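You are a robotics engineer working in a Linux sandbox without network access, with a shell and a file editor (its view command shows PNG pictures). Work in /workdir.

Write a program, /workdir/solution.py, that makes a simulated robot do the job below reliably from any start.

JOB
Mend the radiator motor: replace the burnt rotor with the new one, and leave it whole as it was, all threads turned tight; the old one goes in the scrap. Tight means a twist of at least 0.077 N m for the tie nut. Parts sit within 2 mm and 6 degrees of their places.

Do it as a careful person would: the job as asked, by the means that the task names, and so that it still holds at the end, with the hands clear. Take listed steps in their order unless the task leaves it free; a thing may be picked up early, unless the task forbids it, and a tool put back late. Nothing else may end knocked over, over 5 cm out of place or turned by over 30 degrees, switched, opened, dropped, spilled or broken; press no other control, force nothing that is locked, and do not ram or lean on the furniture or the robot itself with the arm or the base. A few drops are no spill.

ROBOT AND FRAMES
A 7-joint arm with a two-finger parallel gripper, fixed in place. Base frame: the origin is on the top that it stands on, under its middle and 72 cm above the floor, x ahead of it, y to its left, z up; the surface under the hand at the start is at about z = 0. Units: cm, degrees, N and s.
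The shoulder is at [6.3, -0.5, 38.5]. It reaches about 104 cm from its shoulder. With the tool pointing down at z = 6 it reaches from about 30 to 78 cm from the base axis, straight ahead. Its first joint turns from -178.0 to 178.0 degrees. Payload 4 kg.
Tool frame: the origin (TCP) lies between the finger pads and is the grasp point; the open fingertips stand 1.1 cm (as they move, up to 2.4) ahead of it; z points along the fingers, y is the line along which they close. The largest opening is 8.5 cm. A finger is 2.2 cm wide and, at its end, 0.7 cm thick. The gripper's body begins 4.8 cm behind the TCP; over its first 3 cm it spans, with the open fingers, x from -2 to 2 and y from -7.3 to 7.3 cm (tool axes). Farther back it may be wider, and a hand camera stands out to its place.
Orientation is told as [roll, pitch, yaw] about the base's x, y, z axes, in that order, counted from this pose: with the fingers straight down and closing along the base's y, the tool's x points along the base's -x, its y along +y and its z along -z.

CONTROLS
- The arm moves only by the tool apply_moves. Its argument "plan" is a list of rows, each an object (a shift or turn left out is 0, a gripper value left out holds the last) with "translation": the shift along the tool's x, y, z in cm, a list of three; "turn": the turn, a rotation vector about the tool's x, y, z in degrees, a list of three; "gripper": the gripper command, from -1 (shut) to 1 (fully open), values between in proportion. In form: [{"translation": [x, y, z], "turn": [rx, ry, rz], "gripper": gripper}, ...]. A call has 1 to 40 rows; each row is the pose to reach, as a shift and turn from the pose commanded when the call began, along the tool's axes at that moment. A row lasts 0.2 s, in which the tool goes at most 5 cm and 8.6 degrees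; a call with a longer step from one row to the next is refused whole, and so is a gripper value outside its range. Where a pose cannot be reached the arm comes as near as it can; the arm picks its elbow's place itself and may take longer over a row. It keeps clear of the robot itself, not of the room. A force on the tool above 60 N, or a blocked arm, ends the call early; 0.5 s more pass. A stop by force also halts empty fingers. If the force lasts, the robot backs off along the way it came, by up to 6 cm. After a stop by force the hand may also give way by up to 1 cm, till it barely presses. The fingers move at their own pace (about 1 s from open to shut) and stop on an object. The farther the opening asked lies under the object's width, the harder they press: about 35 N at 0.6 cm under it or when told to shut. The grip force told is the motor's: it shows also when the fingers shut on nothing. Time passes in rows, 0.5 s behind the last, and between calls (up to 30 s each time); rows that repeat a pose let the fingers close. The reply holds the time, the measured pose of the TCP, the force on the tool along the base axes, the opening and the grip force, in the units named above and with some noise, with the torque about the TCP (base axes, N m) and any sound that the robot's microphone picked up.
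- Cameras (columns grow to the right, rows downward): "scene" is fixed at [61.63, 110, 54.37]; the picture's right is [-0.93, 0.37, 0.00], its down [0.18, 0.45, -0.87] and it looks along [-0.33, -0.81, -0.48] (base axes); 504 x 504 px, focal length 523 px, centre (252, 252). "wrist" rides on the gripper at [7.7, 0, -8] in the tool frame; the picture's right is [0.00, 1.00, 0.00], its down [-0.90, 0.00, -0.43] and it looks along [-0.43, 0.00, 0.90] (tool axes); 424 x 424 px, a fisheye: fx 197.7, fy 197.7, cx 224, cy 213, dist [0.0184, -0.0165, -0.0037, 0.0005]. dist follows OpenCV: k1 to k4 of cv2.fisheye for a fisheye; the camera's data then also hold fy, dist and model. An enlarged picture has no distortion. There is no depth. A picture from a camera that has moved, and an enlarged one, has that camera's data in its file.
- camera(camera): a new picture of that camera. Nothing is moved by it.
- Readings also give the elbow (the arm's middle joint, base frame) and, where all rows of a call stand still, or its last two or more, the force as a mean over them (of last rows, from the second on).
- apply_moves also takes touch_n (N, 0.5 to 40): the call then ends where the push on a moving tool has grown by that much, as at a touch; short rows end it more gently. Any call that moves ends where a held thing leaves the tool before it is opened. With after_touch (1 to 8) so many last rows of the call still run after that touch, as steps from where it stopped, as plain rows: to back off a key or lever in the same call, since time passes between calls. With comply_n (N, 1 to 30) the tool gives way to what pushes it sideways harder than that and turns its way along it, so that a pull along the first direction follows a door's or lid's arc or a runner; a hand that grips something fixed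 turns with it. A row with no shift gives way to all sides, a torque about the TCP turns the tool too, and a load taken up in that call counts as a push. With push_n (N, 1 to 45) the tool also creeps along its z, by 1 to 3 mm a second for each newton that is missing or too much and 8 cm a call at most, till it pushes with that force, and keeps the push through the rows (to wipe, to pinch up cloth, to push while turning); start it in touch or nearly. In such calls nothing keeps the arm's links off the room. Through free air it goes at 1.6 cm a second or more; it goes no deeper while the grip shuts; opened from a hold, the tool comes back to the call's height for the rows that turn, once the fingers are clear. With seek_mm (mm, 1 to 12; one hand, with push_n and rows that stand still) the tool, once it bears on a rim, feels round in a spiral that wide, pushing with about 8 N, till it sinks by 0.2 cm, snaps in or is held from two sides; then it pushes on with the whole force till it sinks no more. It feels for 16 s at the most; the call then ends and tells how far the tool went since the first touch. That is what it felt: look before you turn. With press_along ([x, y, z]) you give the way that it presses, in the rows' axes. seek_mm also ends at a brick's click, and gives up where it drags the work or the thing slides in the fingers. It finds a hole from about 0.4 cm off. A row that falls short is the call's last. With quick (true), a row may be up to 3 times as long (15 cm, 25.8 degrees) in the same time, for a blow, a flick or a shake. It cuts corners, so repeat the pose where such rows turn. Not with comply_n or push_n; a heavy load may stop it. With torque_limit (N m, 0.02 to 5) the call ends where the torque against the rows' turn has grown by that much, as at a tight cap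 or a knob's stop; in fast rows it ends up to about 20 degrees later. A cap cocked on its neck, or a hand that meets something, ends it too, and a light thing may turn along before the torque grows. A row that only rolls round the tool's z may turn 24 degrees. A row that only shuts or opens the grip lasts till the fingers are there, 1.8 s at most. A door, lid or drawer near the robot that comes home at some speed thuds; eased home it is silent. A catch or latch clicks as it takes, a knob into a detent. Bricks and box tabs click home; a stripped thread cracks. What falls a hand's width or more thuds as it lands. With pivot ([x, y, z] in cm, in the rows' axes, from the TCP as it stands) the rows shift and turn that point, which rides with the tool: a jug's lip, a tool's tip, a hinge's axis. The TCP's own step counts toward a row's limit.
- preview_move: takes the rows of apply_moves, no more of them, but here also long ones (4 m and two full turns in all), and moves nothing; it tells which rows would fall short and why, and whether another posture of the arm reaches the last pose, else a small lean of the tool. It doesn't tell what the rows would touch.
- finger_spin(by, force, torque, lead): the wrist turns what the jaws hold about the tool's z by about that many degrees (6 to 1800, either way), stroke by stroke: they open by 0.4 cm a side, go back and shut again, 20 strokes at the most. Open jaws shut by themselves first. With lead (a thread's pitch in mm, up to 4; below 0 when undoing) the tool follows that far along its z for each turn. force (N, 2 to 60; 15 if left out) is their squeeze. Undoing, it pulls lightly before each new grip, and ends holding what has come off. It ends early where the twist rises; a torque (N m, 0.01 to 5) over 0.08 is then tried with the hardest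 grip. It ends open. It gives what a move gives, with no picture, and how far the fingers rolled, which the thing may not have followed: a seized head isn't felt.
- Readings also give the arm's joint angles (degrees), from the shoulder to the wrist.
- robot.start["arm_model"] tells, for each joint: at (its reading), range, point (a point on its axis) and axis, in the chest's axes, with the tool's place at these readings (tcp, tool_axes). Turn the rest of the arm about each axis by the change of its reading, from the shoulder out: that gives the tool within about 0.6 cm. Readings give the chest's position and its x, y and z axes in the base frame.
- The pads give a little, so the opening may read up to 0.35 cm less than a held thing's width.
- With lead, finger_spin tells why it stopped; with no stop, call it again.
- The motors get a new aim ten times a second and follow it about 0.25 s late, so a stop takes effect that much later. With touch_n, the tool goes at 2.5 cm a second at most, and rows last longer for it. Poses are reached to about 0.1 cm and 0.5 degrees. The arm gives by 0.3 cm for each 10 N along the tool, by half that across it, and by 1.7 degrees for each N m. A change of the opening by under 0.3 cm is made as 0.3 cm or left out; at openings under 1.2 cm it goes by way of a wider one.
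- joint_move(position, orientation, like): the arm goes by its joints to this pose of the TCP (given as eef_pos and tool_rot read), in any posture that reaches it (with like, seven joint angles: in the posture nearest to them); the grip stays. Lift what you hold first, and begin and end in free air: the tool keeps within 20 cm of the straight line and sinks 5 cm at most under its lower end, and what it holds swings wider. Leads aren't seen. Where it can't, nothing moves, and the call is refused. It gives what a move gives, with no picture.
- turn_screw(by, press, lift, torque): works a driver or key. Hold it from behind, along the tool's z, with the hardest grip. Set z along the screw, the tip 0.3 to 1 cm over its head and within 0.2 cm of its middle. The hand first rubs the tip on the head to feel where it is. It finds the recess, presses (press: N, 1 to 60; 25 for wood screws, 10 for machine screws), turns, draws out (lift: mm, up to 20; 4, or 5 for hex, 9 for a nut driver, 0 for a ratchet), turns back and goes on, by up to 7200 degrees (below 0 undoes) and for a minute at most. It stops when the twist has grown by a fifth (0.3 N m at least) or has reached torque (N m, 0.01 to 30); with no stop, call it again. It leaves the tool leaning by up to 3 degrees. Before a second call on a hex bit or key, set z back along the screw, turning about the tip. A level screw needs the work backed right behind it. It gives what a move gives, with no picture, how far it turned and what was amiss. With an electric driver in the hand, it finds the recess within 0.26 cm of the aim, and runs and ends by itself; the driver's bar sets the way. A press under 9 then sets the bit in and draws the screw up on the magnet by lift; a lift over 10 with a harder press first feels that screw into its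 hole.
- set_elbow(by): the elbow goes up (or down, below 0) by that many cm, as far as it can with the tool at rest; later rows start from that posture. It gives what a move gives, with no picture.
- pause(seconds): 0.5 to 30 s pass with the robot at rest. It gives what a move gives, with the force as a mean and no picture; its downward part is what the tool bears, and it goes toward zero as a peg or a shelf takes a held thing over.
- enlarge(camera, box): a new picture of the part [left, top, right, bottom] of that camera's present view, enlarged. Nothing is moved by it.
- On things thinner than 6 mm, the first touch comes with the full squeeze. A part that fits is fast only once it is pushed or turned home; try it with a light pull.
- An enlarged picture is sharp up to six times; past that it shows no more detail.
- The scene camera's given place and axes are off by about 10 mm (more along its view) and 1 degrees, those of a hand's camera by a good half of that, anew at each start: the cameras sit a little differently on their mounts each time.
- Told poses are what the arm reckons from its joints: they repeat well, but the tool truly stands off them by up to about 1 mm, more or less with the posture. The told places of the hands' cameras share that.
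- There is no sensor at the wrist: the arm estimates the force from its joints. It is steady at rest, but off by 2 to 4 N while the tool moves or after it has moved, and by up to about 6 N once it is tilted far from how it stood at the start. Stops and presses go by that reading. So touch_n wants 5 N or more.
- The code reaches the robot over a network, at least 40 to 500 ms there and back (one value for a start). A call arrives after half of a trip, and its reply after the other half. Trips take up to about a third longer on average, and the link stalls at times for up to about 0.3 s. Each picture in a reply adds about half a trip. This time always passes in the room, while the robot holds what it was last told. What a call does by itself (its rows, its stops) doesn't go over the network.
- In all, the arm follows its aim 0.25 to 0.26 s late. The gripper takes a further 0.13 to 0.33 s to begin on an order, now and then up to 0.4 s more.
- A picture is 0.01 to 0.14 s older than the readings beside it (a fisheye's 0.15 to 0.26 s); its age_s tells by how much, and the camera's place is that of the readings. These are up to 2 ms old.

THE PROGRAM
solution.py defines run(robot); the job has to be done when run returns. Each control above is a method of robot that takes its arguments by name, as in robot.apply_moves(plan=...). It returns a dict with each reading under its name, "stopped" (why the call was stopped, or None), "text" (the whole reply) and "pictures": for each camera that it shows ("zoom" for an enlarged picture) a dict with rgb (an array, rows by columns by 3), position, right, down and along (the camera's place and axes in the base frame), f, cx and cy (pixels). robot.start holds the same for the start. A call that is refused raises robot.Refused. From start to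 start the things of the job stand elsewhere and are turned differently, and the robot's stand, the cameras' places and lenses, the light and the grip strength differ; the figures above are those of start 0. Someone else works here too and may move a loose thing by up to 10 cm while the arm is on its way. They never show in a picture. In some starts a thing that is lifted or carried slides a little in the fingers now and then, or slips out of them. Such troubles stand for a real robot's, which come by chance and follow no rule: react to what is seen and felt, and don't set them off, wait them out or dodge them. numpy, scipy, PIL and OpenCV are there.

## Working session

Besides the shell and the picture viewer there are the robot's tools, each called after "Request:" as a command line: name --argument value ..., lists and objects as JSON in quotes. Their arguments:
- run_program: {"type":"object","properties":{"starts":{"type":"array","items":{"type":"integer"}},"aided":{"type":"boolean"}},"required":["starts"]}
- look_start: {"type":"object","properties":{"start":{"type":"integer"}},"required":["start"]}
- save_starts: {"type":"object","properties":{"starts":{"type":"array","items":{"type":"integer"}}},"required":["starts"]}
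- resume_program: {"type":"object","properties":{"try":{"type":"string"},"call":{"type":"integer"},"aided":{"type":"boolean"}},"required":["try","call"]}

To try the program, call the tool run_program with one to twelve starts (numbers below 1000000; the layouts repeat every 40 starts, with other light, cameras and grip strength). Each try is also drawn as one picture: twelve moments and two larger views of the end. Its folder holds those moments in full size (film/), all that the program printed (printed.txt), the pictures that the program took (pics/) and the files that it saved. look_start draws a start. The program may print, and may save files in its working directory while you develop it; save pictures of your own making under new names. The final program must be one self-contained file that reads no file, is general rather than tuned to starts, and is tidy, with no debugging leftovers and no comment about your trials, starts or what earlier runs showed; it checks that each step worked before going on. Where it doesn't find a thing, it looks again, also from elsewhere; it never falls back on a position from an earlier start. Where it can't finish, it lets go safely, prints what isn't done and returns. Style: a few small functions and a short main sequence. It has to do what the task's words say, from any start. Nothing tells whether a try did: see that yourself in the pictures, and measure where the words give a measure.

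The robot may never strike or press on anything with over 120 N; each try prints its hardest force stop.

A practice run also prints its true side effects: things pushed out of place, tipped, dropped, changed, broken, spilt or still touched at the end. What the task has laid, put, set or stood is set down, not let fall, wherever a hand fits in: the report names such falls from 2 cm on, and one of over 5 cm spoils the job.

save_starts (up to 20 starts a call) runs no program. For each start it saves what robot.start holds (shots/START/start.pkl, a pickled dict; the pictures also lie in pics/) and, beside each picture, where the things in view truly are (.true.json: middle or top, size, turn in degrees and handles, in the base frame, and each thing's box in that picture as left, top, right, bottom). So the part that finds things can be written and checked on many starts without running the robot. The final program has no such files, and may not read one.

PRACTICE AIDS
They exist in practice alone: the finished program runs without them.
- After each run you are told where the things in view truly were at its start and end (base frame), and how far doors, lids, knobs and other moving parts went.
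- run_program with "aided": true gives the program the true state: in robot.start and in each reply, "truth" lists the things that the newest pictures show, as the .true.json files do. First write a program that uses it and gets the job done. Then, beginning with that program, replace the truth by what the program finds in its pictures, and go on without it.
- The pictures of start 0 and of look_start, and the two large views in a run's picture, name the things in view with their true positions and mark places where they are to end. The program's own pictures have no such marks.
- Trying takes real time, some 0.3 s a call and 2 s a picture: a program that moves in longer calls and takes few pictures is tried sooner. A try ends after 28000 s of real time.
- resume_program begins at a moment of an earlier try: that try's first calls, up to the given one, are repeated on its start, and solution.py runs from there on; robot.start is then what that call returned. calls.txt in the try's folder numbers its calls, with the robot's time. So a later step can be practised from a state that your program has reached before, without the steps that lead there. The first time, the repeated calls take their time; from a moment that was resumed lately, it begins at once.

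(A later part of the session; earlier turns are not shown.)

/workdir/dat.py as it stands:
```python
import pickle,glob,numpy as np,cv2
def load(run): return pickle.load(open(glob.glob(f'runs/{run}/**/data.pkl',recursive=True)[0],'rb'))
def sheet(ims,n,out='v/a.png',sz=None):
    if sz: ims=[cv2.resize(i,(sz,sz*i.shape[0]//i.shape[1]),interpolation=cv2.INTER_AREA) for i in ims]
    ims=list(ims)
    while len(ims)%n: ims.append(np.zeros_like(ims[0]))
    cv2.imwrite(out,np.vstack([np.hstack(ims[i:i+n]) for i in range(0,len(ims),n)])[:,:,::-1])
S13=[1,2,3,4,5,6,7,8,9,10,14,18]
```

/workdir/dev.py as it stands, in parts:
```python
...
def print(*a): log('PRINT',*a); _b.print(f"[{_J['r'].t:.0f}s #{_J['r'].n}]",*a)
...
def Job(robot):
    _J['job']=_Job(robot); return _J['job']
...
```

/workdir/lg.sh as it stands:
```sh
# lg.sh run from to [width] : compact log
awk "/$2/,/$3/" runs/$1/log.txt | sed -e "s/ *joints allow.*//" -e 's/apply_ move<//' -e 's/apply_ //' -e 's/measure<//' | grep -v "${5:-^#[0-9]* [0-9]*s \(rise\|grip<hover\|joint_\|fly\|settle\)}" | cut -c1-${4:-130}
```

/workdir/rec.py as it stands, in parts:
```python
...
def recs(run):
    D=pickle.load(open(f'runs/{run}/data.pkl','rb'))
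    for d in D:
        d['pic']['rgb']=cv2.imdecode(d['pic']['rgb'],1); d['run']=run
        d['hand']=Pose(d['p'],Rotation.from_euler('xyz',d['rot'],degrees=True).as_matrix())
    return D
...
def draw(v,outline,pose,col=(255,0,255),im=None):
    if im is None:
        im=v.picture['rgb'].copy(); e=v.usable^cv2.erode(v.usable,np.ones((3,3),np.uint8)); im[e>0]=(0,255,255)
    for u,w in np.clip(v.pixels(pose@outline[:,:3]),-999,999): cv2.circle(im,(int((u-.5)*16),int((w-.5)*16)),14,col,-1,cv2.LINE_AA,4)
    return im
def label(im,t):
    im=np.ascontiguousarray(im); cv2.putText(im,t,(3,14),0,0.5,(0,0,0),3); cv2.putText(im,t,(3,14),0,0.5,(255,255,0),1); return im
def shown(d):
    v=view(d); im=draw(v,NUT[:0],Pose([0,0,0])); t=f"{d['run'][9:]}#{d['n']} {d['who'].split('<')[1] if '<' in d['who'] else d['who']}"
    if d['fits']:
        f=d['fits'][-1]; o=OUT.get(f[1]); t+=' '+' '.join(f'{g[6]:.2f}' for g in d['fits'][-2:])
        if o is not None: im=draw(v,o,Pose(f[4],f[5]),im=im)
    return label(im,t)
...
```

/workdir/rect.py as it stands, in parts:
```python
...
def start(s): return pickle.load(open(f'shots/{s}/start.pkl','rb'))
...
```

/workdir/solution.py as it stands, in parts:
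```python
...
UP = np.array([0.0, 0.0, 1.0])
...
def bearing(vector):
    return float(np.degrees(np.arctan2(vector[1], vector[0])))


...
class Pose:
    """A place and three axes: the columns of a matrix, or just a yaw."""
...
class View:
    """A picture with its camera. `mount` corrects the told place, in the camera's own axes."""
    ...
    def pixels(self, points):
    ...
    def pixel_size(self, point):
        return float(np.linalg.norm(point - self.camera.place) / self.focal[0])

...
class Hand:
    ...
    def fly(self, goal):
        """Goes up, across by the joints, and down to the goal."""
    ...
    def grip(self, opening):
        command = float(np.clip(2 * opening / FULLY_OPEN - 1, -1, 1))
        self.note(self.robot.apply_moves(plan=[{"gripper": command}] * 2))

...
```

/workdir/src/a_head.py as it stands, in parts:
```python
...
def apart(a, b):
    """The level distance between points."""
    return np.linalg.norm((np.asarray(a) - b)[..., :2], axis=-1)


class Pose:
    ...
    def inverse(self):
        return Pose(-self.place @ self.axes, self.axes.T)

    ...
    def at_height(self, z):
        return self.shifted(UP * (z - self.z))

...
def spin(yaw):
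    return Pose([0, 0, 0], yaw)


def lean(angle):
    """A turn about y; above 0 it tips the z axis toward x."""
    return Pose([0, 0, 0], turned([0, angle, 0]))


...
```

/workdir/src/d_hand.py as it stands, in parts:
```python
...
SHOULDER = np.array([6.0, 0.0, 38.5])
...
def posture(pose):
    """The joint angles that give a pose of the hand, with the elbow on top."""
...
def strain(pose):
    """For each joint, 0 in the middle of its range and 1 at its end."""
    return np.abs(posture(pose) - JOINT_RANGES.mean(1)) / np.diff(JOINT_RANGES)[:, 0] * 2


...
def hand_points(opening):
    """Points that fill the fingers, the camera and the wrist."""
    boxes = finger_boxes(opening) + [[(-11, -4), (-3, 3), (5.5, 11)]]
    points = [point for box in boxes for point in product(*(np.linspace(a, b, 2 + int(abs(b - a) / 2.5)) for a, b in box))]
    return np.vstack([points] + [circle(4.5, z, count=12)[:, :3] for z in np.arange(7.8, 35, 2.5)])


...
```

```bash
cd /workdir; grep -c ELBOW runs/022*/log.txt | tr '\n' ' '; echo; F='^#[0-9]* [0-9]*s \(rise\|grip<hover\|joint_\|fly\|approach<fly\|straddle\)'; sh lg.sh 022_start2 "===== scrap" "PRINT" 150 "$F" | head -32; sh lg.sh 022_start3 "===== scrap" "PRINT" 150 "$F" | tail -16;  sh lg.sh 022_start27 "===== scrap" "===== fit" 150 "$F" | head -50
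```

```text
runs/022_start1/log.txt:0 runs/022_start10/log.txt:1 runs/022_start14/log.txt:1 runs/022_start2/log.txt:0 runs/022_start27/log.txt:0 runs/022_start3/log.txt:0 runs/022_start39/log.txt:0 runs/022_start4/log.txt:0 runs/022_start5/log.txt:0 runs/022_start7/log.txt:0 runs/022_start8/log.txt:0 runs/022_start9/log.txt:0 
===== scrap burnt rotor real 608
   match #205 find_tray<scrap scrap tray score 0.97 m[24.05 -3.98 0.00] y-0.0 t0.0
   RECOG burnt rotor fit 0.85 m[-0.02 -0.04 1.65] y0.0 t0.0 rotor err[-0.01 -0.01 0.05] dyaw0.1 ttilt0
#210 735s grip<straddle<pick m[-0.02 2.53 18.58] y90.0 t0.1 F[2 0 0] w4.32 q[-2 70] 
#212 740s approach<straddle m[-0.01 -0.05 11.78] y90.0 t0.1 F[1 1 1] w4.32 q[-1 67] 
#213 741s grip<pick<scrap m[-0.01 -0.06 11.80] y90.0 t0.1 F[0 1 1] w2.69 q[-1 67] 
#214 744s pick<scrap m[0.03 -0.05 16.02] y90.0 t0.1 F[2 0 -5] w2.69 q[-2 67] 
   match #215 measure_in_hand<measure_in_hand<scrap rotor score 0.28 m[-0.02 -0.15 5.87] y-0.0 t0.0
   refine share 0.49 m[-0.01 -0.03 5.74] y-0.0 t0.3 rotor err[-0.01 0.03 -0.06] dyaw0.1 ttilt0
   refine share 0.49 m[-0.01 -0.03 5.74] y-0.0 t0.3 rotor err[-0.01 0.03 -0.06] dyaw0.1 ttilt0
   HELD burnt rotor [0.03 0.04 -10.28] moved [-0.01 0.04 -0.12] turned [-0.1 0.3 -0.0]
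#217 746s follow<carry m[-0.05 -0.03 24.64] y90.0 t0.1 F[1 3 -6] w2.69 q[-1 68] 
#218 747s follow<carry m[8.48 -2.12 24.65] y100.1 t14.0 F[2 -1 -5] w2.69 q[2 56] 
#219 749s follow<carry m[16.99 -4.23 24.59] y109.9 t28.0 F[0 -0 -5] w2.69 q[3 41] 
#220 750s follow<carry m[25.50 -6.27 24.61] y120.2 t42.1 F[2 0 -4] w2.69 q[1 27] 
#221 752s follow<carry m[25.42 -6.30 13.34] y120.0 t42.1 F[1 0 -5] w2.69 q[2 19] 
#222 754s lower<scrap m[25.50 -6.34 9.93] y120.1 t42.1 F[1 2 -3] w2.69 q[2 17] stopped in row 10: TOUCH
#223 756s lower<scrap m[25.49 -6.34 9.93] y120.1 t42.2 F[1 1 -3] w2.69 q[2 17] stopped in row 3: TOUCH
#224 757s lower<scrap m[25.50 -6.39 9.92] y120.1 t42.1 F[1 2 -3] w2.69 q[2 17] stopped in row 3: TOUCH
#225 758s lower<scrap m[25.51 -6.43 9.91] y120.1 t42.4 F[0 2 -5] w2.69 q[2 17] stopped in row 4: TOUCH
#226 760s lower<scrap m[25.55 -6.47 9.87] y120.1 t42.7 F[1 2 -4] w2.69 q[2 17] stopped in row 3: TOUCH
#227 761s lower<scrap m[25.53 -6.50 9.82] y120.1 t42.9 F[1 2 -5] w2.69 q[2 17] stopped in row 5: TOUCH
PRINT scrap: the rotor met something over the tray
#209 705s grip<pick<scrap m[0.01 -0.08 11.80] y90.0 t0.1 F[2 1 2] w2.69 q[-1 62] 
#210 707s pick<scrap m[-0.06 -0.08 15.98] y90.0 t0.1 F[0 1 -5] w2.69 q[-0 63] 
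   match #211 measure_in_hand<measure_in_hand<scrap rotor score 0.29 m[-0.18 -0.11 5.83] y-0.0 t0.0
   refine share 0.60 m[-0.09 0.05 5.71] y-0.0 t0.6 rotor err[-0.19 -0.04 -0.09] dyaw-0.0 ttilt1
   refine share 0.60 m[-0.09 0.05 5.71] y-0.0 t0.6 rotor err[-0.19 -0.04 -0.09] dyaw-0.0 ttilt1
   HELD burnt rotor [0.14 0.02 -10.27] moved [0.10 0.02 -0.12] turned [-0.5 -0.3 -0.0]
#213 709s follow<carry m[0.04 -0.02 24.54] y90.0 t0.1 F[1 0 -4] w2.69 q[-1 63] 
#214 711s follow<carry m[8.38 -2.21 24.60] y100.2 t13.9 F[2 1 -5] w2.69 q[2 51] 
#215 712s follow<carry m[16.86 -4.27 24.63] y109.9 t27.6 F[2 -0 -5] w2.69 q[3 39] 
#216 714s follow<carry m[25.30 -6.44 24.59] y119.9 t41.8 F[1 1 -5] w2.69 q[1 28] 
#217 715s follow<carry m[25.25 -6.36 13.33] y119.9 t41.6 F[2 0 -5] w2.69 q[3 22] 
#218 718s lower<scrap m[25.23 -6.42 9.59] y119.9 t41.7 F[2 -0 -4] w2.69 q[3 20] stopped in row 11: TOUCH
#219 719s lower<scrap m[25.29 -6.57 9.52] y119.9 t41.8 F[2 -0 -2] w2.69 q[3 20] stopped in row 4: TOUCH
#220 720s lower<scrap m[25.27 -6.45 9.51] y119.9 t41.8 F[1 0 -4] w2.69 q[3 20] stopped in row 4: TOUCH
#221 722s lower<scrap m[25.34 -6.62 9.43] y119.9 t41.8 F[2 1 -3] w2.69 q[3 20] stopped in row 5: TOUCH
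PRINT scrap: the rotor met something over the tray
===== scrap burnt rotor real 591
   match #211 find_tray<scrap scrap tray score 0.98 m[23.97 -4.14 0.00] y-0.0 t0.0
   RECOG burnt rotor fit 0.90 m[-0.02 0.01 1.62] y0.0 t0.0 rotor err[-0.02 0.05 0.02] dyaw0.1 ttilt0
#216 695s grip<straddle<pick m[-0.01 2.48 18.60] y90.2 t0.0 F[0 0 1] w4.29 q[-0 -58] 
#218 700s approach<straddle m[-0.03 0.01 11.82] y90.2 t0.0 F[1 -0 2] w4.29 q[-0 -55] 
#219 701s grip<pick<scrap m[-0.02 -0.00 11.84] y90.2 t0.1 F[1 -0 2] w2.67 q[-0 -55] 
#220 704s pick<scrap m[-0.05 0.03 16.01] y90.2 t0.0 F[0 -1 -5] w2.67 q[-0 -55] 
   match #221 measure_in_hand<measure_in_hand<scrap rotor score 0.36 m[-0.05 0.00 5.79] y0.2 t0.1
   refine share 0.58 m[-0.03 0.01 5.69] y0.2 t0.4 rotor err[-0.04 0.09 -0.11] dyaw0.3 ttilt0
   refine share 0.58 m[-0.03 0.01 5.69] y0.2 t0.4 rotor err[-0.04 0.09 -0.11] dyaw0.3 ttilt0
   HELD burnt rotor [-0.02 -0.02 -10.32] moved [-0.05 -0.01 -0.10] turned [-0.1 0.5 0.0]
#223 706s follow<carry m[-0.09 0.05 24.58] y90.2 t0.0 F[1 -0 -4] w2.67 q[-0 -55] 
#224 707s follow<carry m[6.64 -1.02 24.57] y114.9 t17.9 F[1 -1 -4] w2.67 q[2 -52] 
#225 709s follow<carry m[13.26 -1.99 24.59] y140.1 t36.4 F[-0 1 -4] w2.67 q[13 -50] 
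#226 711s follow<carry m[19.87 -3.05 24.60] y165.3 t54.4 F[1 -0 -4] w2.67 q[20 -36] 
#227 712s set_el follow<carry<scrap m[19.88 -3.08 24.67] y165.2 t54.4 F[1 1 -4] w2.67 q[12 -29]  out of reach, approached as far as the arm can: row 1
#228 714s follow<carry m[19.86 -3.04 11.80] y165.3 t54.4 F[1 2 -4] w2.67 q[15 -20] 
#229 717s lower<scrap m[19.91 -3.04 7.60] y165.3 t54.4 F[0 1 -4] w2.67 q[14 -18] 
#230 718s lower<scrap m[19.93 -3.00 7.28] y165.3 t54.0 F[1 3 -1] w2.67 q[14 -18] stopped in row 5: TOUCH
#231 720s lower<scrap m[19.98 -3.04 7.32] y164.9 t54.3 F[2 3 -3] w2.67 q[14 -17] stopped in row 4: TOUCH
#232 722s lower<scrap m[19.92 -3.04 7.12] y165.4 t53.6 F[1 2 3] w2.67 q[14 -17] stopped in row 5: TOUCH
#233 724s grip<let_go<scrap m[19.83 -3.02 7.08] y165.5 t53.2 F[1 2 0] w4.32 q[14 -17] 
#234 726s let_go<scrap m[18.75 -2.25 9.48] y166.0 t58.4 F[11 40 -17] w4.32 q[13 -14] 
PRINT scrap: the arm did not reach its goal (it fell short)
#235 728s grip m[18.75 -2.27 9.51] y166.1 t58.5 F[11 39 -18] w5.84 q[13 -14] 
PRINT scrap: the arm did not reach its goal (stopped in row 2: the force on the tool passed its limit at 60 N (the readings are from after the stop); 
#237 730s grip m[18.76 -2.23 9.89] y166.4 t59.0 F[2 -0 0] w7.33 q[13 -14] 
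#239 734s follow<rise m[18.86 -2.31 19.88] y166.0 t38.9 F[1 0 1] w7.33 q[-9 -54] 
#240 736s follow<rise m[18.84 -2.17 19.81] y166.2 t19.4 F[1 1 1] w7.33 q[-44 -17] 
#241 738s set_el follow<rise<fly m[18.84 -2.16 19.86] y166.2 t19.3 F[-1 -0 1] w7.33 q[-20 3]  out of reach, approached as far as the arm can: row 1
#242 740s follow<rise m[18.84 -2.20 19.86] y166.0 t0.5 F[-0 -0 2] w7.33 q[-7 10] 
   match #246 find_tray<scrap scrap tray score 0.97 m[23.96 -4.00 0.00] y0.0 t0.0
===== fit new rotor real 626
```

```bash
cd /workdir && grep -A4 "match #2[2-9].*measure_in_hand" runs/022_start2/log.txt | grep refine | cut -c1-120 | head -4; F='^#[0-9]* [0-9]*s \(rise\|grip<hover\|joint_\|fly\|follow\)'; sh lg.sh 022_start9 "===== screw_on" "PRINT" 170 "$F" | head -14; sh lg.sh 022_start3 "===== fit brush" "===== fit sp" 150 "$F" | head -24; sh lg.sh 022_start8 "===== fit end" "===== screw" 150 "$F" | head -50; grep -h ELBOW runs/022*/log.txt | cut -c1-140
```

```text
   refine share 0.28 m[0.13 -0.94 27.77] y0.1 t2.3 rotor err[-0.06 0.33 -0.23] dyaw0.2 ttilt25
   refine share 0.31 m[0.04 -1.20 27.75] y0.1 t3.6 rotor err[-0.09 0.23 -0.26] dyaw0.3 ttilt25
   refine share 0.37 m[0.01 -0.76 27.81] y0.3 t2.2 rotor err[-0.00 0.61 0.41] dyaw-0.6 ttilt21
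   refine share 0.37 m[0.01 -0.77 27.81] y0.3 t2.3 rotor err[-0.00 0.61 0.41] dyaw-0.6 ttilt21
===== screw_on first tie nut real 832
#425 992s approach<fly m[8.81 0.68 6.95] y-148.7 t0.2 F[-1 -1 2] w2.77 q[-2 33] 
   RECOG first tie nut fit 0.89 m[10.98 1.95 0.04] y-178.7 t0.0 tie nut err[0.21 -0.07 0.04] dyaw-0.7 ttilt0
#427 993s grip<straddle<pick m[8.82 0.68 6.98] y-148.7 t0.2 F[-1 -1 2] w2.77 q[-2 33] 
#428 995s straddle<pick m[10.93 1.74 4.97] y-148.8 t0.2 F[-2 -8 11] w2.77 q[-1 32] 
#429 996s approach<straddle m[10.98 1.87 4.94] y-148.7 t0.3 F[0 -1 -0] w2.77 q[-1 32] stopped in row 3: TOUCH
PRINT screw_on: the hand met something on its way
===== fit brush plate real 701
#307 820s approach<fly m[5.57 -9.97 7.57] y90.1 t0.4 F[1 1 1] w8.5 q[-2 48] 
   RECOG brush plate fit 0.94 m[5.49 -12.54 0.01] y0.0 t0.4 brush plate err[-0.16 -0.08 0.01] dyaw0.0 ttilt0
#309 822s grip<straddle<pick m[5.56 -9.98 7.58] y90.1 t0.4 F[1 1 1] w7.03 q[-2 48] 
#310 824s straddle<pick m[5.51 -12.51 4.91] y90.1 t0.4 F[1 -0 1] w7.03 q[-1 48] 
#311 826s approach<straddle m[5.48 -12.53 3.12] y90.1 t0.4 F[-1 -2 11] w7.21 q[-1 48] 
#312 828s grip<pick<insert m[5.25 -12.63 3.17] y89.8 t0.7 F[1 -1 2] w1.99 q[-1 47] stopped in row 1: the held thing left the tool; the commanded pose 
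PRINT fit: the fingers did not close on the brush plate
#313 830s grip m[5.22 -12.76 3.55] y89.9 t0.9 F[0 1 8] w3.74 q[-1 48] 
#320 845s approach<fly m[5.53 -9.96 7.54] y90.2 t0.4 F[1 0 2] w8.5 q[-2 49] 
   RECOG brush plate fit 0.00 m[4.86 -11.62 0.56] y-38.6 t1.9 brush plate err[-4.06 1.73 0.56] dyaw-48.6 ttilt0
   RECOG brush plate fit 0.00 m[-0.42 0.57 -0.01] y28.9 t2.8 brush plate err[-9.36 13.88 -0.01] dyaw18.9 ttilt0
   RECOG brush plate fit 0.00 m[-0.41 0.58 0.22] y29.8 t3.1 brush plate err[-9.32 13.94 0.22] dyaw19.8 ttilt0
   RECOG brush plate fit 0.91 m[8.81 -13.46 0.08] y10.0 t0.4 brush plate err[-0.13 -0.11 0.08] dyaw0.0 ttilt0
   RECOG brush plate fit 0.91 m[8.81 -13.48 0.03] y10.0 t0.4 brush plate err[-0.13 -0.13 0.03] dyaw0.0 ttilt0
#367 869s approach<fly m[8.41 -10.92 7.69] y100.0 t0.5 F[0 1 1] w8.5 q[0 58] 
   RECOG brush plate fit 0.92 m[8.78 -13.49 0.00] y10.0 t0.4 brush plate err[-0.17 -0.14 0.00] dyaw0.0 ttilt0
#369 871s grip<straddle<pick m[8.40 -10.93 7.71] y100.0 t0.6 F[0 1 1] w7.03 q[0 58] 
#370 873s straddle<pick m[8.82 -13.48 4.89] y100.1 t0.4 F[1 0 0] w7.03 q[0 56] 
#371 874s approach<straddle m[8.75 -13.46 2.66] y100.1 t0.4 F[1 1 1] w7.03 q[0 56] 
#372 876s grip<pick<insert m[8.74 -13.46 2.69] y100.1 t0.4 F[1 0 0] w5.39 q[0 56] 
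#373 878s pick<insert m[8.75 -13.46 3.13] y100.1 t0.4 F[2 1 -1] w5.39 q[0 56] 
   match #377 measure_in_hand<measure_in_hand<insert brush plate score 0.69 m[-0.11 0.03 14.41] y-0.2 t0.1
   refine share 0.81 m[-0.12 0.00 14.41] y-0.2 t0.0 brush plate err[-0.17 -0.15 0.01] dyaw-0.2 ttilt0
===== fit end cover real 734
#358 896s approach<fly m[15.36 13.80 10.24] y59.9 t1.1 F[-2 -0 2] w8.51 q[2 -115] 
   RECOG end cover fit 0.93 m[14.02 11.54 0.06] y-30.1 t1.1 end cover err[0.05 0.07 0.06] dyaw-0.1 ttilt0
#360 898s grip<straddle<pick m[15.38 13.80 10.26] y59.9 t1.1 F[-2 -0 2] w4.64 q[2 -115] 
#361 899s straddle<pick m[14.09 11.66 7.58] y59.9 t1.1 F[-3 1 3] w4.64 q[2 -113] 
#362 901s approach<straddle m[14.05 11.65 5.38] y59.9 t1.1 F[-1 2 1] w4.64 q[2 -113] 
#363 903s grip<pick<insert m[14.10 11.60 5.43] y59.9 t1.2 F[-1 -0 4] w3.01 q[2 -113] 
#364 904s pick<insert m[14.06 11.64 5.76] y59.9 t1.2 F[-3 0 -2] w3.01 q[2 -113] 
PRINT fit: the end cover has left the fingers
#367 906s grip m[14.01 11.64 19.34] y59.9 t1.2 F[-0 3 -1] w1.48 q[2 -113] 
#374 922s approach<fly m[15.20 13.76 10.19] y60.0 t0.2 F[-2 0 1] w8.51 q[2 -114] 
   RECOG end cover fit 0.91 m[13.31 12.02 0.09] y-31.5 t1.0 end cover err[0.13 0.05 0.09] dyaw-0.5 ttilt0
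#376 923s grip<straddle<pick m[15.20 13.76 10.20] y60.0 t0.2 F[-2 0 1] w4.64 q[2 -114] 
#377 925s straddle<pick m[13.38 12.08 7.58] y58.5 t0.7 F[-3 2 0] w4.64 q[2 -114] 
#378 927s approach<straddle m[13.40 12.09 5.33] y58.5 t0.8 F[-1 -0 0] w4.64 q[2 -114] 
#379 928s grip<pick<insert m[13.38 12.15 5.35] y58.5 t0.9 F[-0 -1 -0] w3.01 q[2 -114] 
#380 929s pick<insert m[13.38 12.04 5.92] y58.5 t0.9 F[-2 0 -2] w3.01 q[3 -114] 
   match #385 measure_in_hand<measure_in_hand<insert end cover score 0.67 m[0.07 -0.05 14.37] y-0.2 t0.0
   refine share 0.79 m[0.07 0.02 14.36] y-0.1 t0.8 end cover err[0.14 0.03 0.06] dyaw-0.1 ttilt1
   refine share 0.79 m[0.07 0.02 14.36] y-0.1 t0.8 end cover err[0.14 0.03 0.06] dyaw-0.1 ttilt1
   HELD end cover [-0.07 -0.08 -5.27] moved [-0.01 -0.07 -0.01] turned [-0.1 -0.8 0.1]
#386 935s insert<fit m[-0.04 0.10 19.68] y89.8 t0.6 F[-1 -1 -2] w3.01 q[-7 -74] 
#387 936s insert<fit m[-0.12 0.19 19.06] y89.8 t0.6 F[-2 -0 -0] w3.01 q[-7 -74] 
#388 938s lower<insert m[-0.07 0.11 15.61] y89.8 t0.6 F[-2 -0 0] w3.01 q[-6 -74] 
#389 941s lower<insert m[-0.08 0.10 14.92] y89.7 t0.7 F[-3 -0 3] w3.01 q[-6 -74] stopped in row 9: TOUCH
#390 942s grip<let_go<fit m[-0.08 0.10 14.92] y89.7 t0.7 F[-2 0 2] w4.64 q[-6 -74] 
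#391 943s let_go<fit m[-0.04 0.14 17.13] y89.8 t0.7 F[-3 0 -2] w4.64 q[-6 -74] 
#395 948s approach<fly m[0.01 2.54 19.83] y89.7 t0.3 F[-1 0 0] w8.51 q[1 -70] 
   RECOG end cover fit 0.88 m[-0.01 -0.03 9.60] y-0.1 t0.7 end cover err[0.08 0.03 0.00] dyaw-0.2 ttilt0
===== screw_on first tie nut real 786
#227 799s apply_ move<follow<carry m[20.76 -0.92 24.56] y135.1 t55.4 F[1 -1 -5] w2.67 q[48 -92] ELBOW35 
#225 701s apply_ move<follow<carry m[20.79 -1.16 24.56] y135.1 t55.2 F[1 -2 -6] w2.68 q[56 -87] ELBOW39 
```

```bash
cd /workdir && python - <<'E'
from rec import *
D=recs('022_start9'); ims=[shown(d) for d in D if 420<=d['n']<=440]
D=recs('022_start2'); ims+=[shown(d) for d in D if 'measure_in' in d['who']][-3:-1]
print(len(ims)); sheet(ims,3)
E
```

```text
6
```

View /workdir/v/a.png

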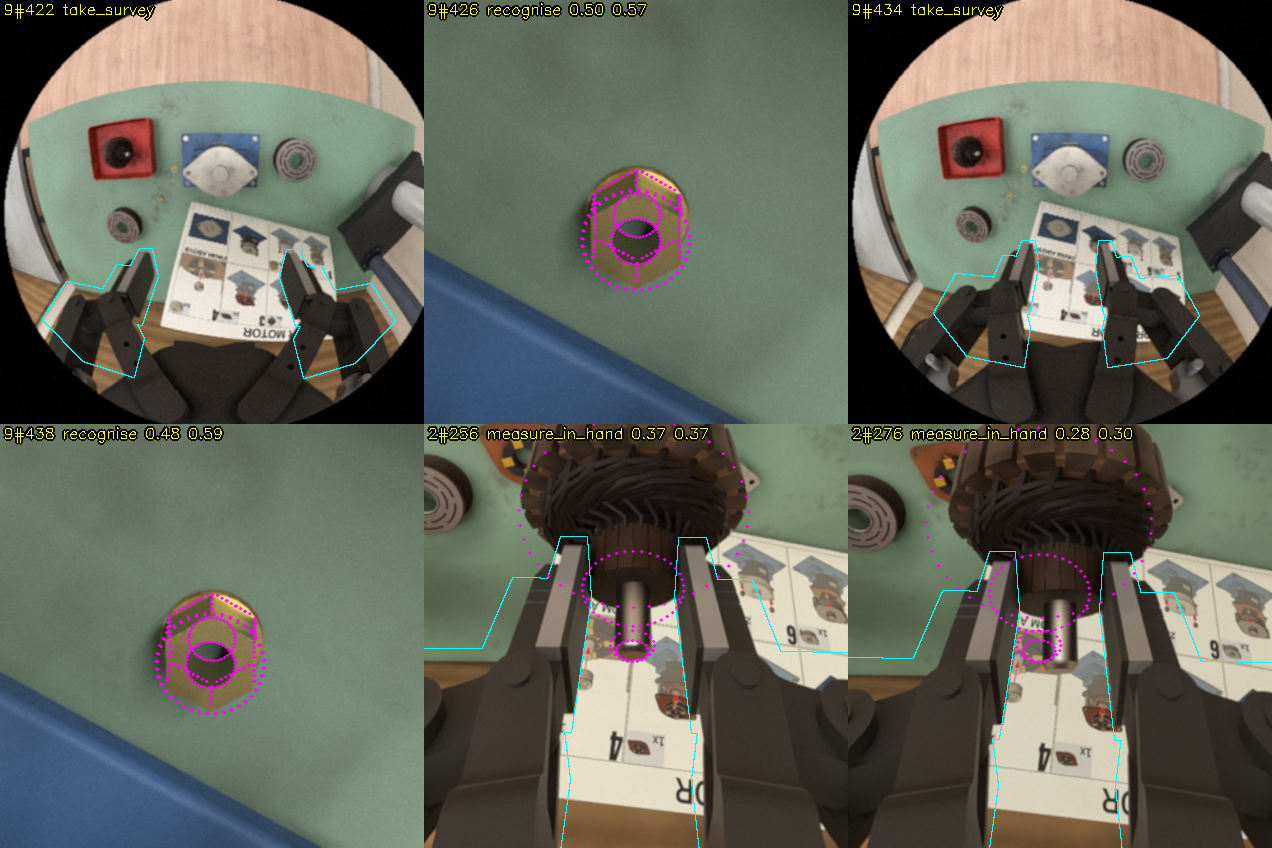

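```bash
cd /workdir && grep -h "RECOG first" runs/022_start9/log.txt | tail -8 | head -4 | cut -c1-100; cat > x2.py <<'E'

def _run(robot):
    job=Job(robot); hand=job.hand
    scene=View(robot.start['pictures']['scene'])
    p=hand.aim.place.copy(); p[2]=22
    view_yaw=bearing(p-scene.camera.place)
    hand.grip(2.8)
    for k,turn in enumerate((0,90,180,270)):
        try: hand.fly(Pose(p,view_yaw+turn))
        except Trouble as e: print(e); continue
        u,v=scene.pixels(p+UP*8); h=int(16/scene.pixel_size(p))
        robot.enlarge(camera='scene',box=[int(u-h),int(max(v-h,0)),int(u+h),int(max(v-h,0)+2*h)])
E
cat src/[a-z]_*.py dev.py x2.py > solution.py; python -c "import solution"
```

```text
   RECOG first tie nut fit 0.00 m[-23.12 0.73 0.55] y-106.6 t90.0 tie nut err[-17.12 1.10 -12.25] dy
   RECOG first tie nut fit 0.00 m[7.68 16.77 0.49] y163.8 t90.0 tie nut err[-3.57 14.89 -0.01] dyaw-
   RECOG first tie nut fit 0.90 m[10.96 1.97 0.02] y-178.7 t0.0 tie nut err[0.20 -0.05 0.02] dyaw-0.
   RECOG first tie nut fit 0.89 m[10.98 1.95 0.04] y-178.7 t0.0 tie nut err[0.21 -0.07 0.04] dyaw-0.
```

Request:
run_program --starts '[2]' --aided true

```text
start 2: the program ran to its end; ended at 41 s after 13 calls; force stops 0; side effects: none; picture: runs/023_start2/film.png
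truly, at the start (base frame, cm): new rotor middle [70.9, -34.4, 5.5], turned 138.0 degrees; brush plate middle [52.3, -19.8, 10.1], turned 135.0 degrees; end cover middle [52.3, -19.8, 11.7], turned 135.0 degrees; tie nut middle [56.4, -23.8, 12.8], turned 135.0 degrees; tie nut middle [48.3, -15.8, 12.8], turned 135.0 degrees; scrap top [38.2, 0.0, 0.4], turned 135.0 degrees; leaflet middle [36.6, -49.3, 13.3], turned 123.0 degrees; old pulley middle [70.9, -34.4, 1.7], turned 138.0 degrees; scrap tray middle [38.2, 0.0, 2.0], turned 135.0 degrees; old pulley middle [21.2, -12.7, 1.7], turned 135.0 degrees
truly, at the end (base frame, cm): new rotor middle [70.9, -34.4, 5.5], turned 138.0 degrees; brush plate middle [52.3, -19.8, 10.1], turned 135.0 degrees; end cover middle [52.3, -19.8, 11.7], turned 135.0 degrees; tie nut middle [56.4, -23.8, 12.8], turned 135.0 degrees; tie nut middle [48.3, -15.8, 12.8], turned 135.0 degrees; scrap top [38.2, 0.0, 0.4], turned 135.0 degrees; leaflet middle [36.6, -49.3, 13.3], turned 123.0 degrees; old pulley middle [70.9, -34.4, 1.7], turned 138.0 degrees; scrap tray middle [38.2, 0.0, 2.0], turned 135.0 degrees; old pulley middle [21.2, -12.7, 1.7], turned 135.0 degrees
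```

```bash
cd /workdir && python - <<'E'
from rec import *
D=recs('023_start2'); ims=[]
for d in D:
    v=View(d['pic']); im=draw(v,np.c_[hand_points(2.8),np.zeros((len(hand_points(2.8)),6))],d['hand']); ims.append(label(im,f"yaw {d['hand'].yaw:.0f} px {v.pixel_size(d['hand'].place):.3f}"))
sheet(ims,2)
E
```

```text
(no output)
```

View /workdir/v/a.png

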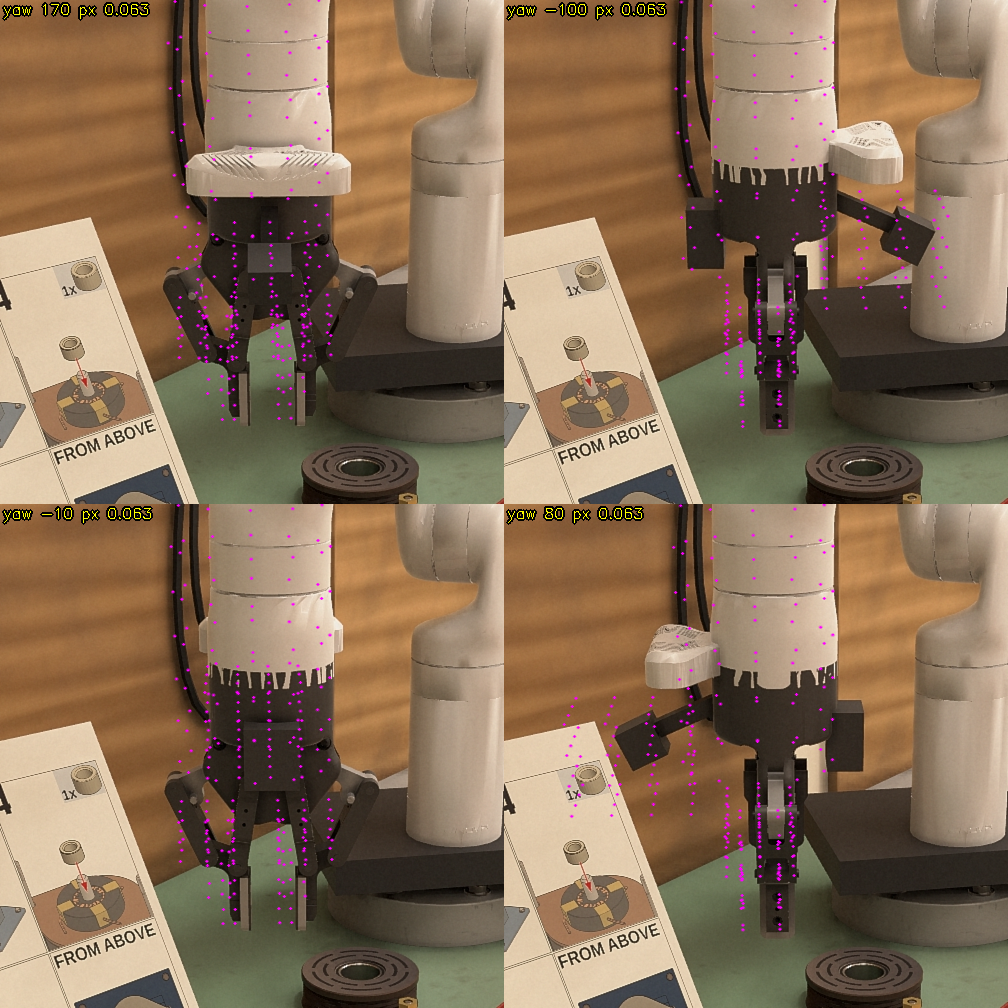

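```bash
cd /workdir && for s in 14 10 1 5 4; do echo start $s; sh lg.sh 022_start$s "===== scrap" "===== fit" 110 '^xx' | grep "follow\|lower\|let_go" | sed 's/F\[.*w[0-9.]* //'; done; grep -h REFUSED runs/01[4-8]*/log.txt | cut -c1-200 | head -4
```

```text
start 14
#221 696s follow<carry m[0.01 -0.06 24.61] y89.9 t0.1 q[1 -58] 
#222 697s follow<carry m[6.96 -0.37 24.60] y104.8 t18.3 q[7 -64] 
#223 699s follow<carry m[13.87 -0.78 24.54] y120.0 t36.8 q[20 -74] 
#224 700s set_el follow<carry<scrap m[13.86 -0.80 24.54] y120.0 t36.8 q[20 -74]  out of reach
#225 701s follow<carry m[20.79 -1.16 24.56] y135.1 t55.2 q[56 -87] ELBOW39 
#226 706s set_el follow<carry<scrap m[20.80 -1.15 24.58] y135.0 t55.2 q[10 33]  out of reach,
#227 709s follow<carry m[20.81 -1.14 11.76] y135.0 t55.2 q[2 17] 
#228 711s lower<scrap m[20.81 -1.14 7.64] y135.0 t55.2 q[1 14] 
#229 714s lower<scrap m[20.85 -1.13 6.86] y135.0 t55.6 9: TOUCH
#230 715s grip<let_go<scrap m[20.85 -1.13 6.85] y135.0 t55.5 q[1 13] 
#231 718s let_go<scrap m[18.49 1.30 9.07] y135.0 t55.6 q[0 12] 
#233 722s follow<rise m[18.43 1.34 19.78] y134.9 t37.1 q[1 90] 
#234 723s follow<rise m[18.39 1.37 19.81] y134.8 t18.5 q[-31 125] 
#235 725s set_el follow<rise<fly m[18.46 1.35 19.79] y134.8 t18.5 q[-16 133]  out of reach, a
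#236 726s follow<rise m[18.43 1.31 19.78] y134.9 t0.5 q[-26 147] 
#237 727s set_el follow<rise<fly m[18.44 1.33 19.80] y134.9 t0.4 q[-20 150]  out of reach, a
start 10
#223 792s follow<carry m[-0.01 -0.04 24.64] y90.1 t0.1 q[0 -64] 
#224 794s follow<carry m[6.88 -0.30 24.55] y104.8 t18.4 q[6 -67] 
#225 796s follow<carry m[13.81 -0.58 24.55] y120.1 t36.7 q[17 -74] 
#226 797s set_el follow<carry<scrap m[13.80 -0.61 24.58] y120.0 t37.0 q[17 -74]  out of reach,
#227 799s follow<carry m[20.76 -0.92 24.56] y135.1 t55.4 q[48 -92] ELBOW35 
#228 803s set_el follow<carry<scrap m[20.74 -0.93 24.53] y135.1 t55.4 q[19 -132]  out of reac
#229 804s follow<carry m[20.70 -0.92 11.75] y135.0 t55.4 q[12 -157] 
#230 807s lower<scrap m[20.80 -0.94 9.13] y135.0 t55.9 9: TOUCH
#231 809s lower<scrap m[20.70 -0.89 9.11] y134.9 t55.5 4: TOUCH
#232 811s lower<scrap m[20.65 -0.94 9.02] y134.6 t55.4 3: TOUCH
#233 816s lower<scrap m[20.69 -0.83 6.88] y134.7 t55.8 19: TOUCH
#234 817s grip<let_go<scrap m[20.69 -0.83 6.88] y134.7 t55.8 q[7 -159] 
#235 820s let_go<scrap m[18.36 1.62 9.22] y134.7 t55.8 q[6 -161] 
#237 824s follow<rise m[18.25 1.64 19.82] y134.7 t37.5 q[-10 -88] 
#238 826s follow<rise m[18.22 1.65 19.86] y134.6 t18.8 q[-31 -56] 
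#239 827s set_el follow<rise<fly m[18.22 1.69 19.88] y134.6 t18.9 q[-15 -48]  out of reach, app
#240 829s follow<rise m[18.27 1.71 19.83] y134.7 t0.5 q[-16 -31] 
#241 831s set_el follow<rise<fly m[18.27 1.71 19.84] y134.7 t0.5 q[-16 -31]  out of reach, app
start 1
#220 792s follow<carry m[-0.02 -0.02 24.56] y89.8 t0.2 q[0 -68] 
#221 794s follow<carry m[6.91 -0.41 24.60] y105.3 t18.2 q[6 -68] 
#222 796s follow<carry m[13.68 -0.79 24.50] y119.8 t36.3 q[14 -72] 
#223 798s follow<carry m[20.57 -1.23 24.59] y135.0 t54.7 q[38 -88] 
#224 801s set_el follow<carry<scrap m[20.60 -1.27 24.63] y134.9 t54.7 q[16 -114]  out of reach
#225 803s follow<carry m[20.54 -1.24 11.78] y135.0 t54.7 q[22 -149] 
#226 804s set_el follow<carry<scrap m[20.55 -1.22 11.77] y135.0 t54.7 q[15 -145]  out of reach
#227 808s lower<scrap m[20.60 -1.27 8.11] y134.9 t54.9 11: TOUCH
#228 810s lower<scrap m[20.76 -1.36 7.95] y134.7 t55.4 5: TOUCH
#229 813s lower<scrap m[20.68 -1.26 6.87] y134.7 t55.6 11: TOUCH
#230 816s grip<let_go<scrap m[20.70 -1.23 6.74] y134.7 t55.6 q[12 -152] 
#231 818s let_go<scrap m[18.31 1.16 9.11] y134.7 t55.6 q[11 -155] 
#233 822s follow<rise m[18.16 1.26 19.78] y135.1 t37.2 q[-16 -82] 
#234 824s set_el follow<rise<fly m[18.15 1.27 19.80] y135.1 t37.3 q[-8 -79]  out of reach, app
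#235 826s follow<rise m[18.17 1.21 19.73] y135.1 t19.1 q[-25 -50] 
#236 827s set_el follow<rise<fly m[18.18 1.22 19.79] y135.1 t19.2 q[-19 -48]  out of reach, app
#237 829s follow<rise m[18.10 1.32 19.74] y134.8 t5.2 q[-20 -31]  out of reach, approached as 
#238 830s set_el follow<rise<fly m[18.09 1.30 19.75] y134.8 t5.2 q[-20 -31]  out of reach, app
start 5
#223 792s follow<carry m[-0.04 -0.02 24.57] y89.9 t0.0 q[2 -73] 
#224 793s follow<carry m[6.99 -0.37 24.62] y105.1 t18.2 q[8 -77] 
#225 795s follow<carry m[13.83 -0.66 24.58] y120.1 t36.5 q[17 -84] 
#226 796s set_el follow<carry<scrap m[13.82 -0.71 24.58] y120.0 t36.5 q[17 -84]  out of reac
#227 798s follow<carry m[20.76 -1.09 24.61] y134.9 t55.0 q[44 -105] 
#228 800s set_el follow<carry<scrap m[20.78 -1.07 24.56] y134.8 t55.0 q[20 -126]  out of rea
#229 802s follow<carry m[20.75 -1.07 11.77] y134.8 t55.0 q[22 -156] 
#230 805s lower<scrap m[20.80 -1.04 8.93] y134.6 t55.2 9: TOUCH
#231 807s lower<scrap m[20.76 -1.04 8.86] y134.5 t55.5 4: TOUCH
#232 809s lower<scrap m[20.75 -1.05 7.64] y135.6 t55.2 q[20 -161] 
#233 811s lower<scrap m[20.78 -1.04 6.81] y135.5 t55.3 q[19 -162] 
#234 814s grip<let_go<scrap m[20.79 -1.05 6.81] y135.5 t55.3 q[19 -162] 
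#235 816s let_go<scrap m[18.39 1.24 8.84] y135.5 t55.4 q[18 -164] 
#237 820s follow<rise m[18.37 1.31 19.93] y134.9 t36.6 q[-8 -93] 
#238 821s follow<rise m[18.40 1.21 19.96] y135.3 t18.4 q[-29 -64] 
#239 823s set_el follow<rise<fly m[18.41 1.22 19.97] y135.3 t18.4 q[-5 -51]  out of reach, ap
#240 825s follow<rise m[18.39 1.26 19.91] y134.9 t0.1 q[-12 -38] 
start 4
#222 719s follow<carry m[-0.00 -0.02 24.64] y89.8 t0.2 q[-2 74] 
#223 720s follow<carry m[-6.96 2.27 24.59] y75.2 t18.1 q[-9 84] 
#224 722s follow<carry m[-13.95 4.75 24.57] y60.1 t36.8 q[-18 96] 
#225 723s set_el follow<carry<scrap m[-13.91 4.59 24.56] y60.2 t36.8 q[-9 102]  out of reach
#226 724s follow<carry m[-20.91 6.99 24.51] y44.9 t55.1 q[-27 127] 
#227 726s set_el follow<carry<scrap m[-20.91 6.93 24.56] y45.0 t55.1 q[-10 131]  out of reac
#228 727s follow<carry m[-20.85 6.97 11.63] y45.0 t55.1 q[-12 153] 
#229 729s lower<scrap m[-20.92 6.88 8.81] y45.0 t55.3 9: TOUCH
#230 731s lower<scrap m[-20.89 7.01 8.75] y45.2 t55.6 5: TOUCH
#231 732s lower<scrap m[-20.88 6.95 7.51] y45.0 t55.2 q[-12 158] 
#232 735s lower<scrap m[-20.94 6.92 6.88] y45.3 t55.4 9: TOUCH
#233 736s lower<scrap m[-20.96 6.94 6.86] y45.3 t55.7 q[-12 158] 
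#234 738s grip<let_go<scrap m[-20.96 6.92 6.86] y45.3 t55.7 q[-12 158] 
#235 740s let_go<scrap m[-18.59 9.36 8.65] y45.2 t55.2 q[-11 158] 
#237 743s follow<rise m[-18.58 9.35 19.97] y45.2 t36.9 q[12 110] 
#238 744s follow<rise m[-18.58 9.44 19.87] y45.5 t18.7 q[28 81] 
#239 745s set_el follow<rise<fly m[-18.61 9.39 19.91] y45.5 t18.7 q[23 78]  out of reach, app
#240 746s follow<rise m[-18.52 9.43 19.86] y45.3 t0.2 q[32 59] 
#241 748s set_el follow<rise<fly m[-18.56 9.44 19.89] y45.4 t0.1 q[8 48]  out of reach, appro
REFUSED joint_move it found no way there; nothing moved {'position': [35.93815391919481, 4.121858109329269, 27.7], 'like': [56.45831434697066, 29.556425228408386, 0.0, 130.87285320228384, 53.771043260
REFUSED joint_move it found no way there; nothing moved {'position': [35.945355855331954, 4.103927883840655, 27.7], 'like': [56.42202137114342, 29.55430427579786, 0.0, 130.87867792446607, 53.786638321
REFUSED joint_move it found no way there; nothing moved {'position': [35.94483660621161, 4.1053989278068945, 27.7], 'like': [56.40709302977284, 29.509055902480632, 0.0, 130.8955433443145, 53.789063814
REFUSED joint_move it found no way there; nothing moved {'position': [35.94436217563526, 4.10604506214489, 27.7], 'like': [56.395991310012676, 29.501413348989203, 0.0, 130.88524688908177, 53.773886745
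```

```bash
cd /workdir && cat > t21.py <<'E'
from rec import *
seen=set()
for s in range(40):
    TT=[t for ff in glob.glob(f'shots/{s}/pics/*.true.json') for t in (lambda T:T if isinstance(T,list) else T.get('things',T))(json.load(open(ff)))]
    c=[t for t in TT if t['name']=='end cover'][0]; motor=Pose([*c['centre'][:2],0],c['yaw'])
    tray=motor@Pose([24,-4,0]); dist=round(float(apart(tray.place,SHOULDER)))
    if dist in seen or dist not in (32,34,68,72,76,79,82): continue
    seen.add(dist); held=Pose([0,0,-10.3],-90); print(s,dist)
    for a in (30,-30):
      out=[]
      for turn in range(0,360,15):
        g=tray@spin(turn)@Pose([-5.2*np.sign(a),0,0.6])@lean(a)@spin(held.yaw)@held.inverse()
        st=np.maximum(strain(g),strain(g.at_height(25)))
        if st.max()<0.97 and st[6]<0.9: out.append((round(float((st**4).sum()),2),turn,int(posture(g)[5]),int(posture(g.at_height(25))[5]),int(posture(g.at_height(25))[3])))
      print('   ',a,sorted(out)[:5],len(out))
E
python t21.py
```

```text
0 68
    30 [(0.08, 165, 7, 24, 85), (0.09, 150, 7, 24, 85), (0.13, 180, 17, 31, 82), (0.15, 135, 17, 31, 82), (0.17, 195, 28, 42, 76)] 12
    -30 [(0.25, 30, 40, 54, 67), (0.28, 15, 28, 42, 76), (0.29, 285, 41, 54, 67), (0.31, 300, 28, 42, 76), (0.32, 45, 54, 67, 55)] 10
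1 82
    30 [(0.24, 165, 29, 45, 44), (0.26, 150, 31, 47, 43), (0.29, 180, 35, 50, 40), (0.41, 135, 40, 55, 35), (0.56, 195, 46, 61, 29)] 6
    -30 [(0.87, 315, 40, 55, 35), (0.91, 0, 35, 50, 40), (0.93, 15, 46, 61, 29), (1.4, 300, 55, 71, 17)] 4
2 32
    30 [(1.28, 105, -30, 41, 133), (1.28, 345, -30, 41, 133)] 2
    -30 [(0.24, 0, 50, 71, 103), (0.24, 90, 50, 71, 103), (0.25, 105, 45, 67, 107), (0.25, 345, 45, 67, 107), (0.26, 15, 54, 75, 99)] 15
3 34
    30 [(1.21, 105, -31, 37, 133), (1.27, 0, -31, 37, 133)] 2
    -30 [(0.23, 0, 50, 71, 101), (0.23, 345, 45, 66, 106), (0.26, 15, 55, 75, 97), (0.26, 105, 50, 71, 101), (0.26, 120, 45, 65, 107)] 16
5 76
    30 [(0.09, 165, 17, 34, 66), (0.09, 180, 20, 36, 64), (0.1, 150, 22, 38, 63), (0.14, 195, 30, 45, 59), (0.16, 135, 32, 47, 57)] 9
    -30 [(0.42, 30, 43, 57, 49), (0.43, 300, 46, 59, 47), (0.45, 315, 32, 47, 57), (0.47, 15, 30, 45, 59), (0.64, 45, 58, 72, 34)] 7
8 72
    30 [(0.07, 150, 14, 31, 74), (0.07, 165, 11, 29, 75), (0.09, 180, 18, 34, 72), (0.11, 135, 24, 39, 69), (0.14, 195, 29, 43, 66)] 11
    -30 [(0.32, 30, 42, 56, 57), (0.32, 300, 36, 50, 62), (0.36, 15, 29, 43, 66), (0.36, 285, 50, 63, 50), (0.43, 315, 24, 39, 69)] 9
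10 79
    30 [(0.12, 150, 24, 40, 56), (0.12, 165, 23, 39, 56), (0.15, 180, 29, 44, 52), (0.17, 135, 32, 47, 51), (0.26, 195, 41, 55, 44)] 8
    -30 [(0.55, 15, 41, 55, 44), (0.57, 300, 44, 58, 41), (0.62, 315, 32, 47, 51), (0.67, 0, 29, 44, 52), (0.83, 30, 56, 70, 28)] 6
```

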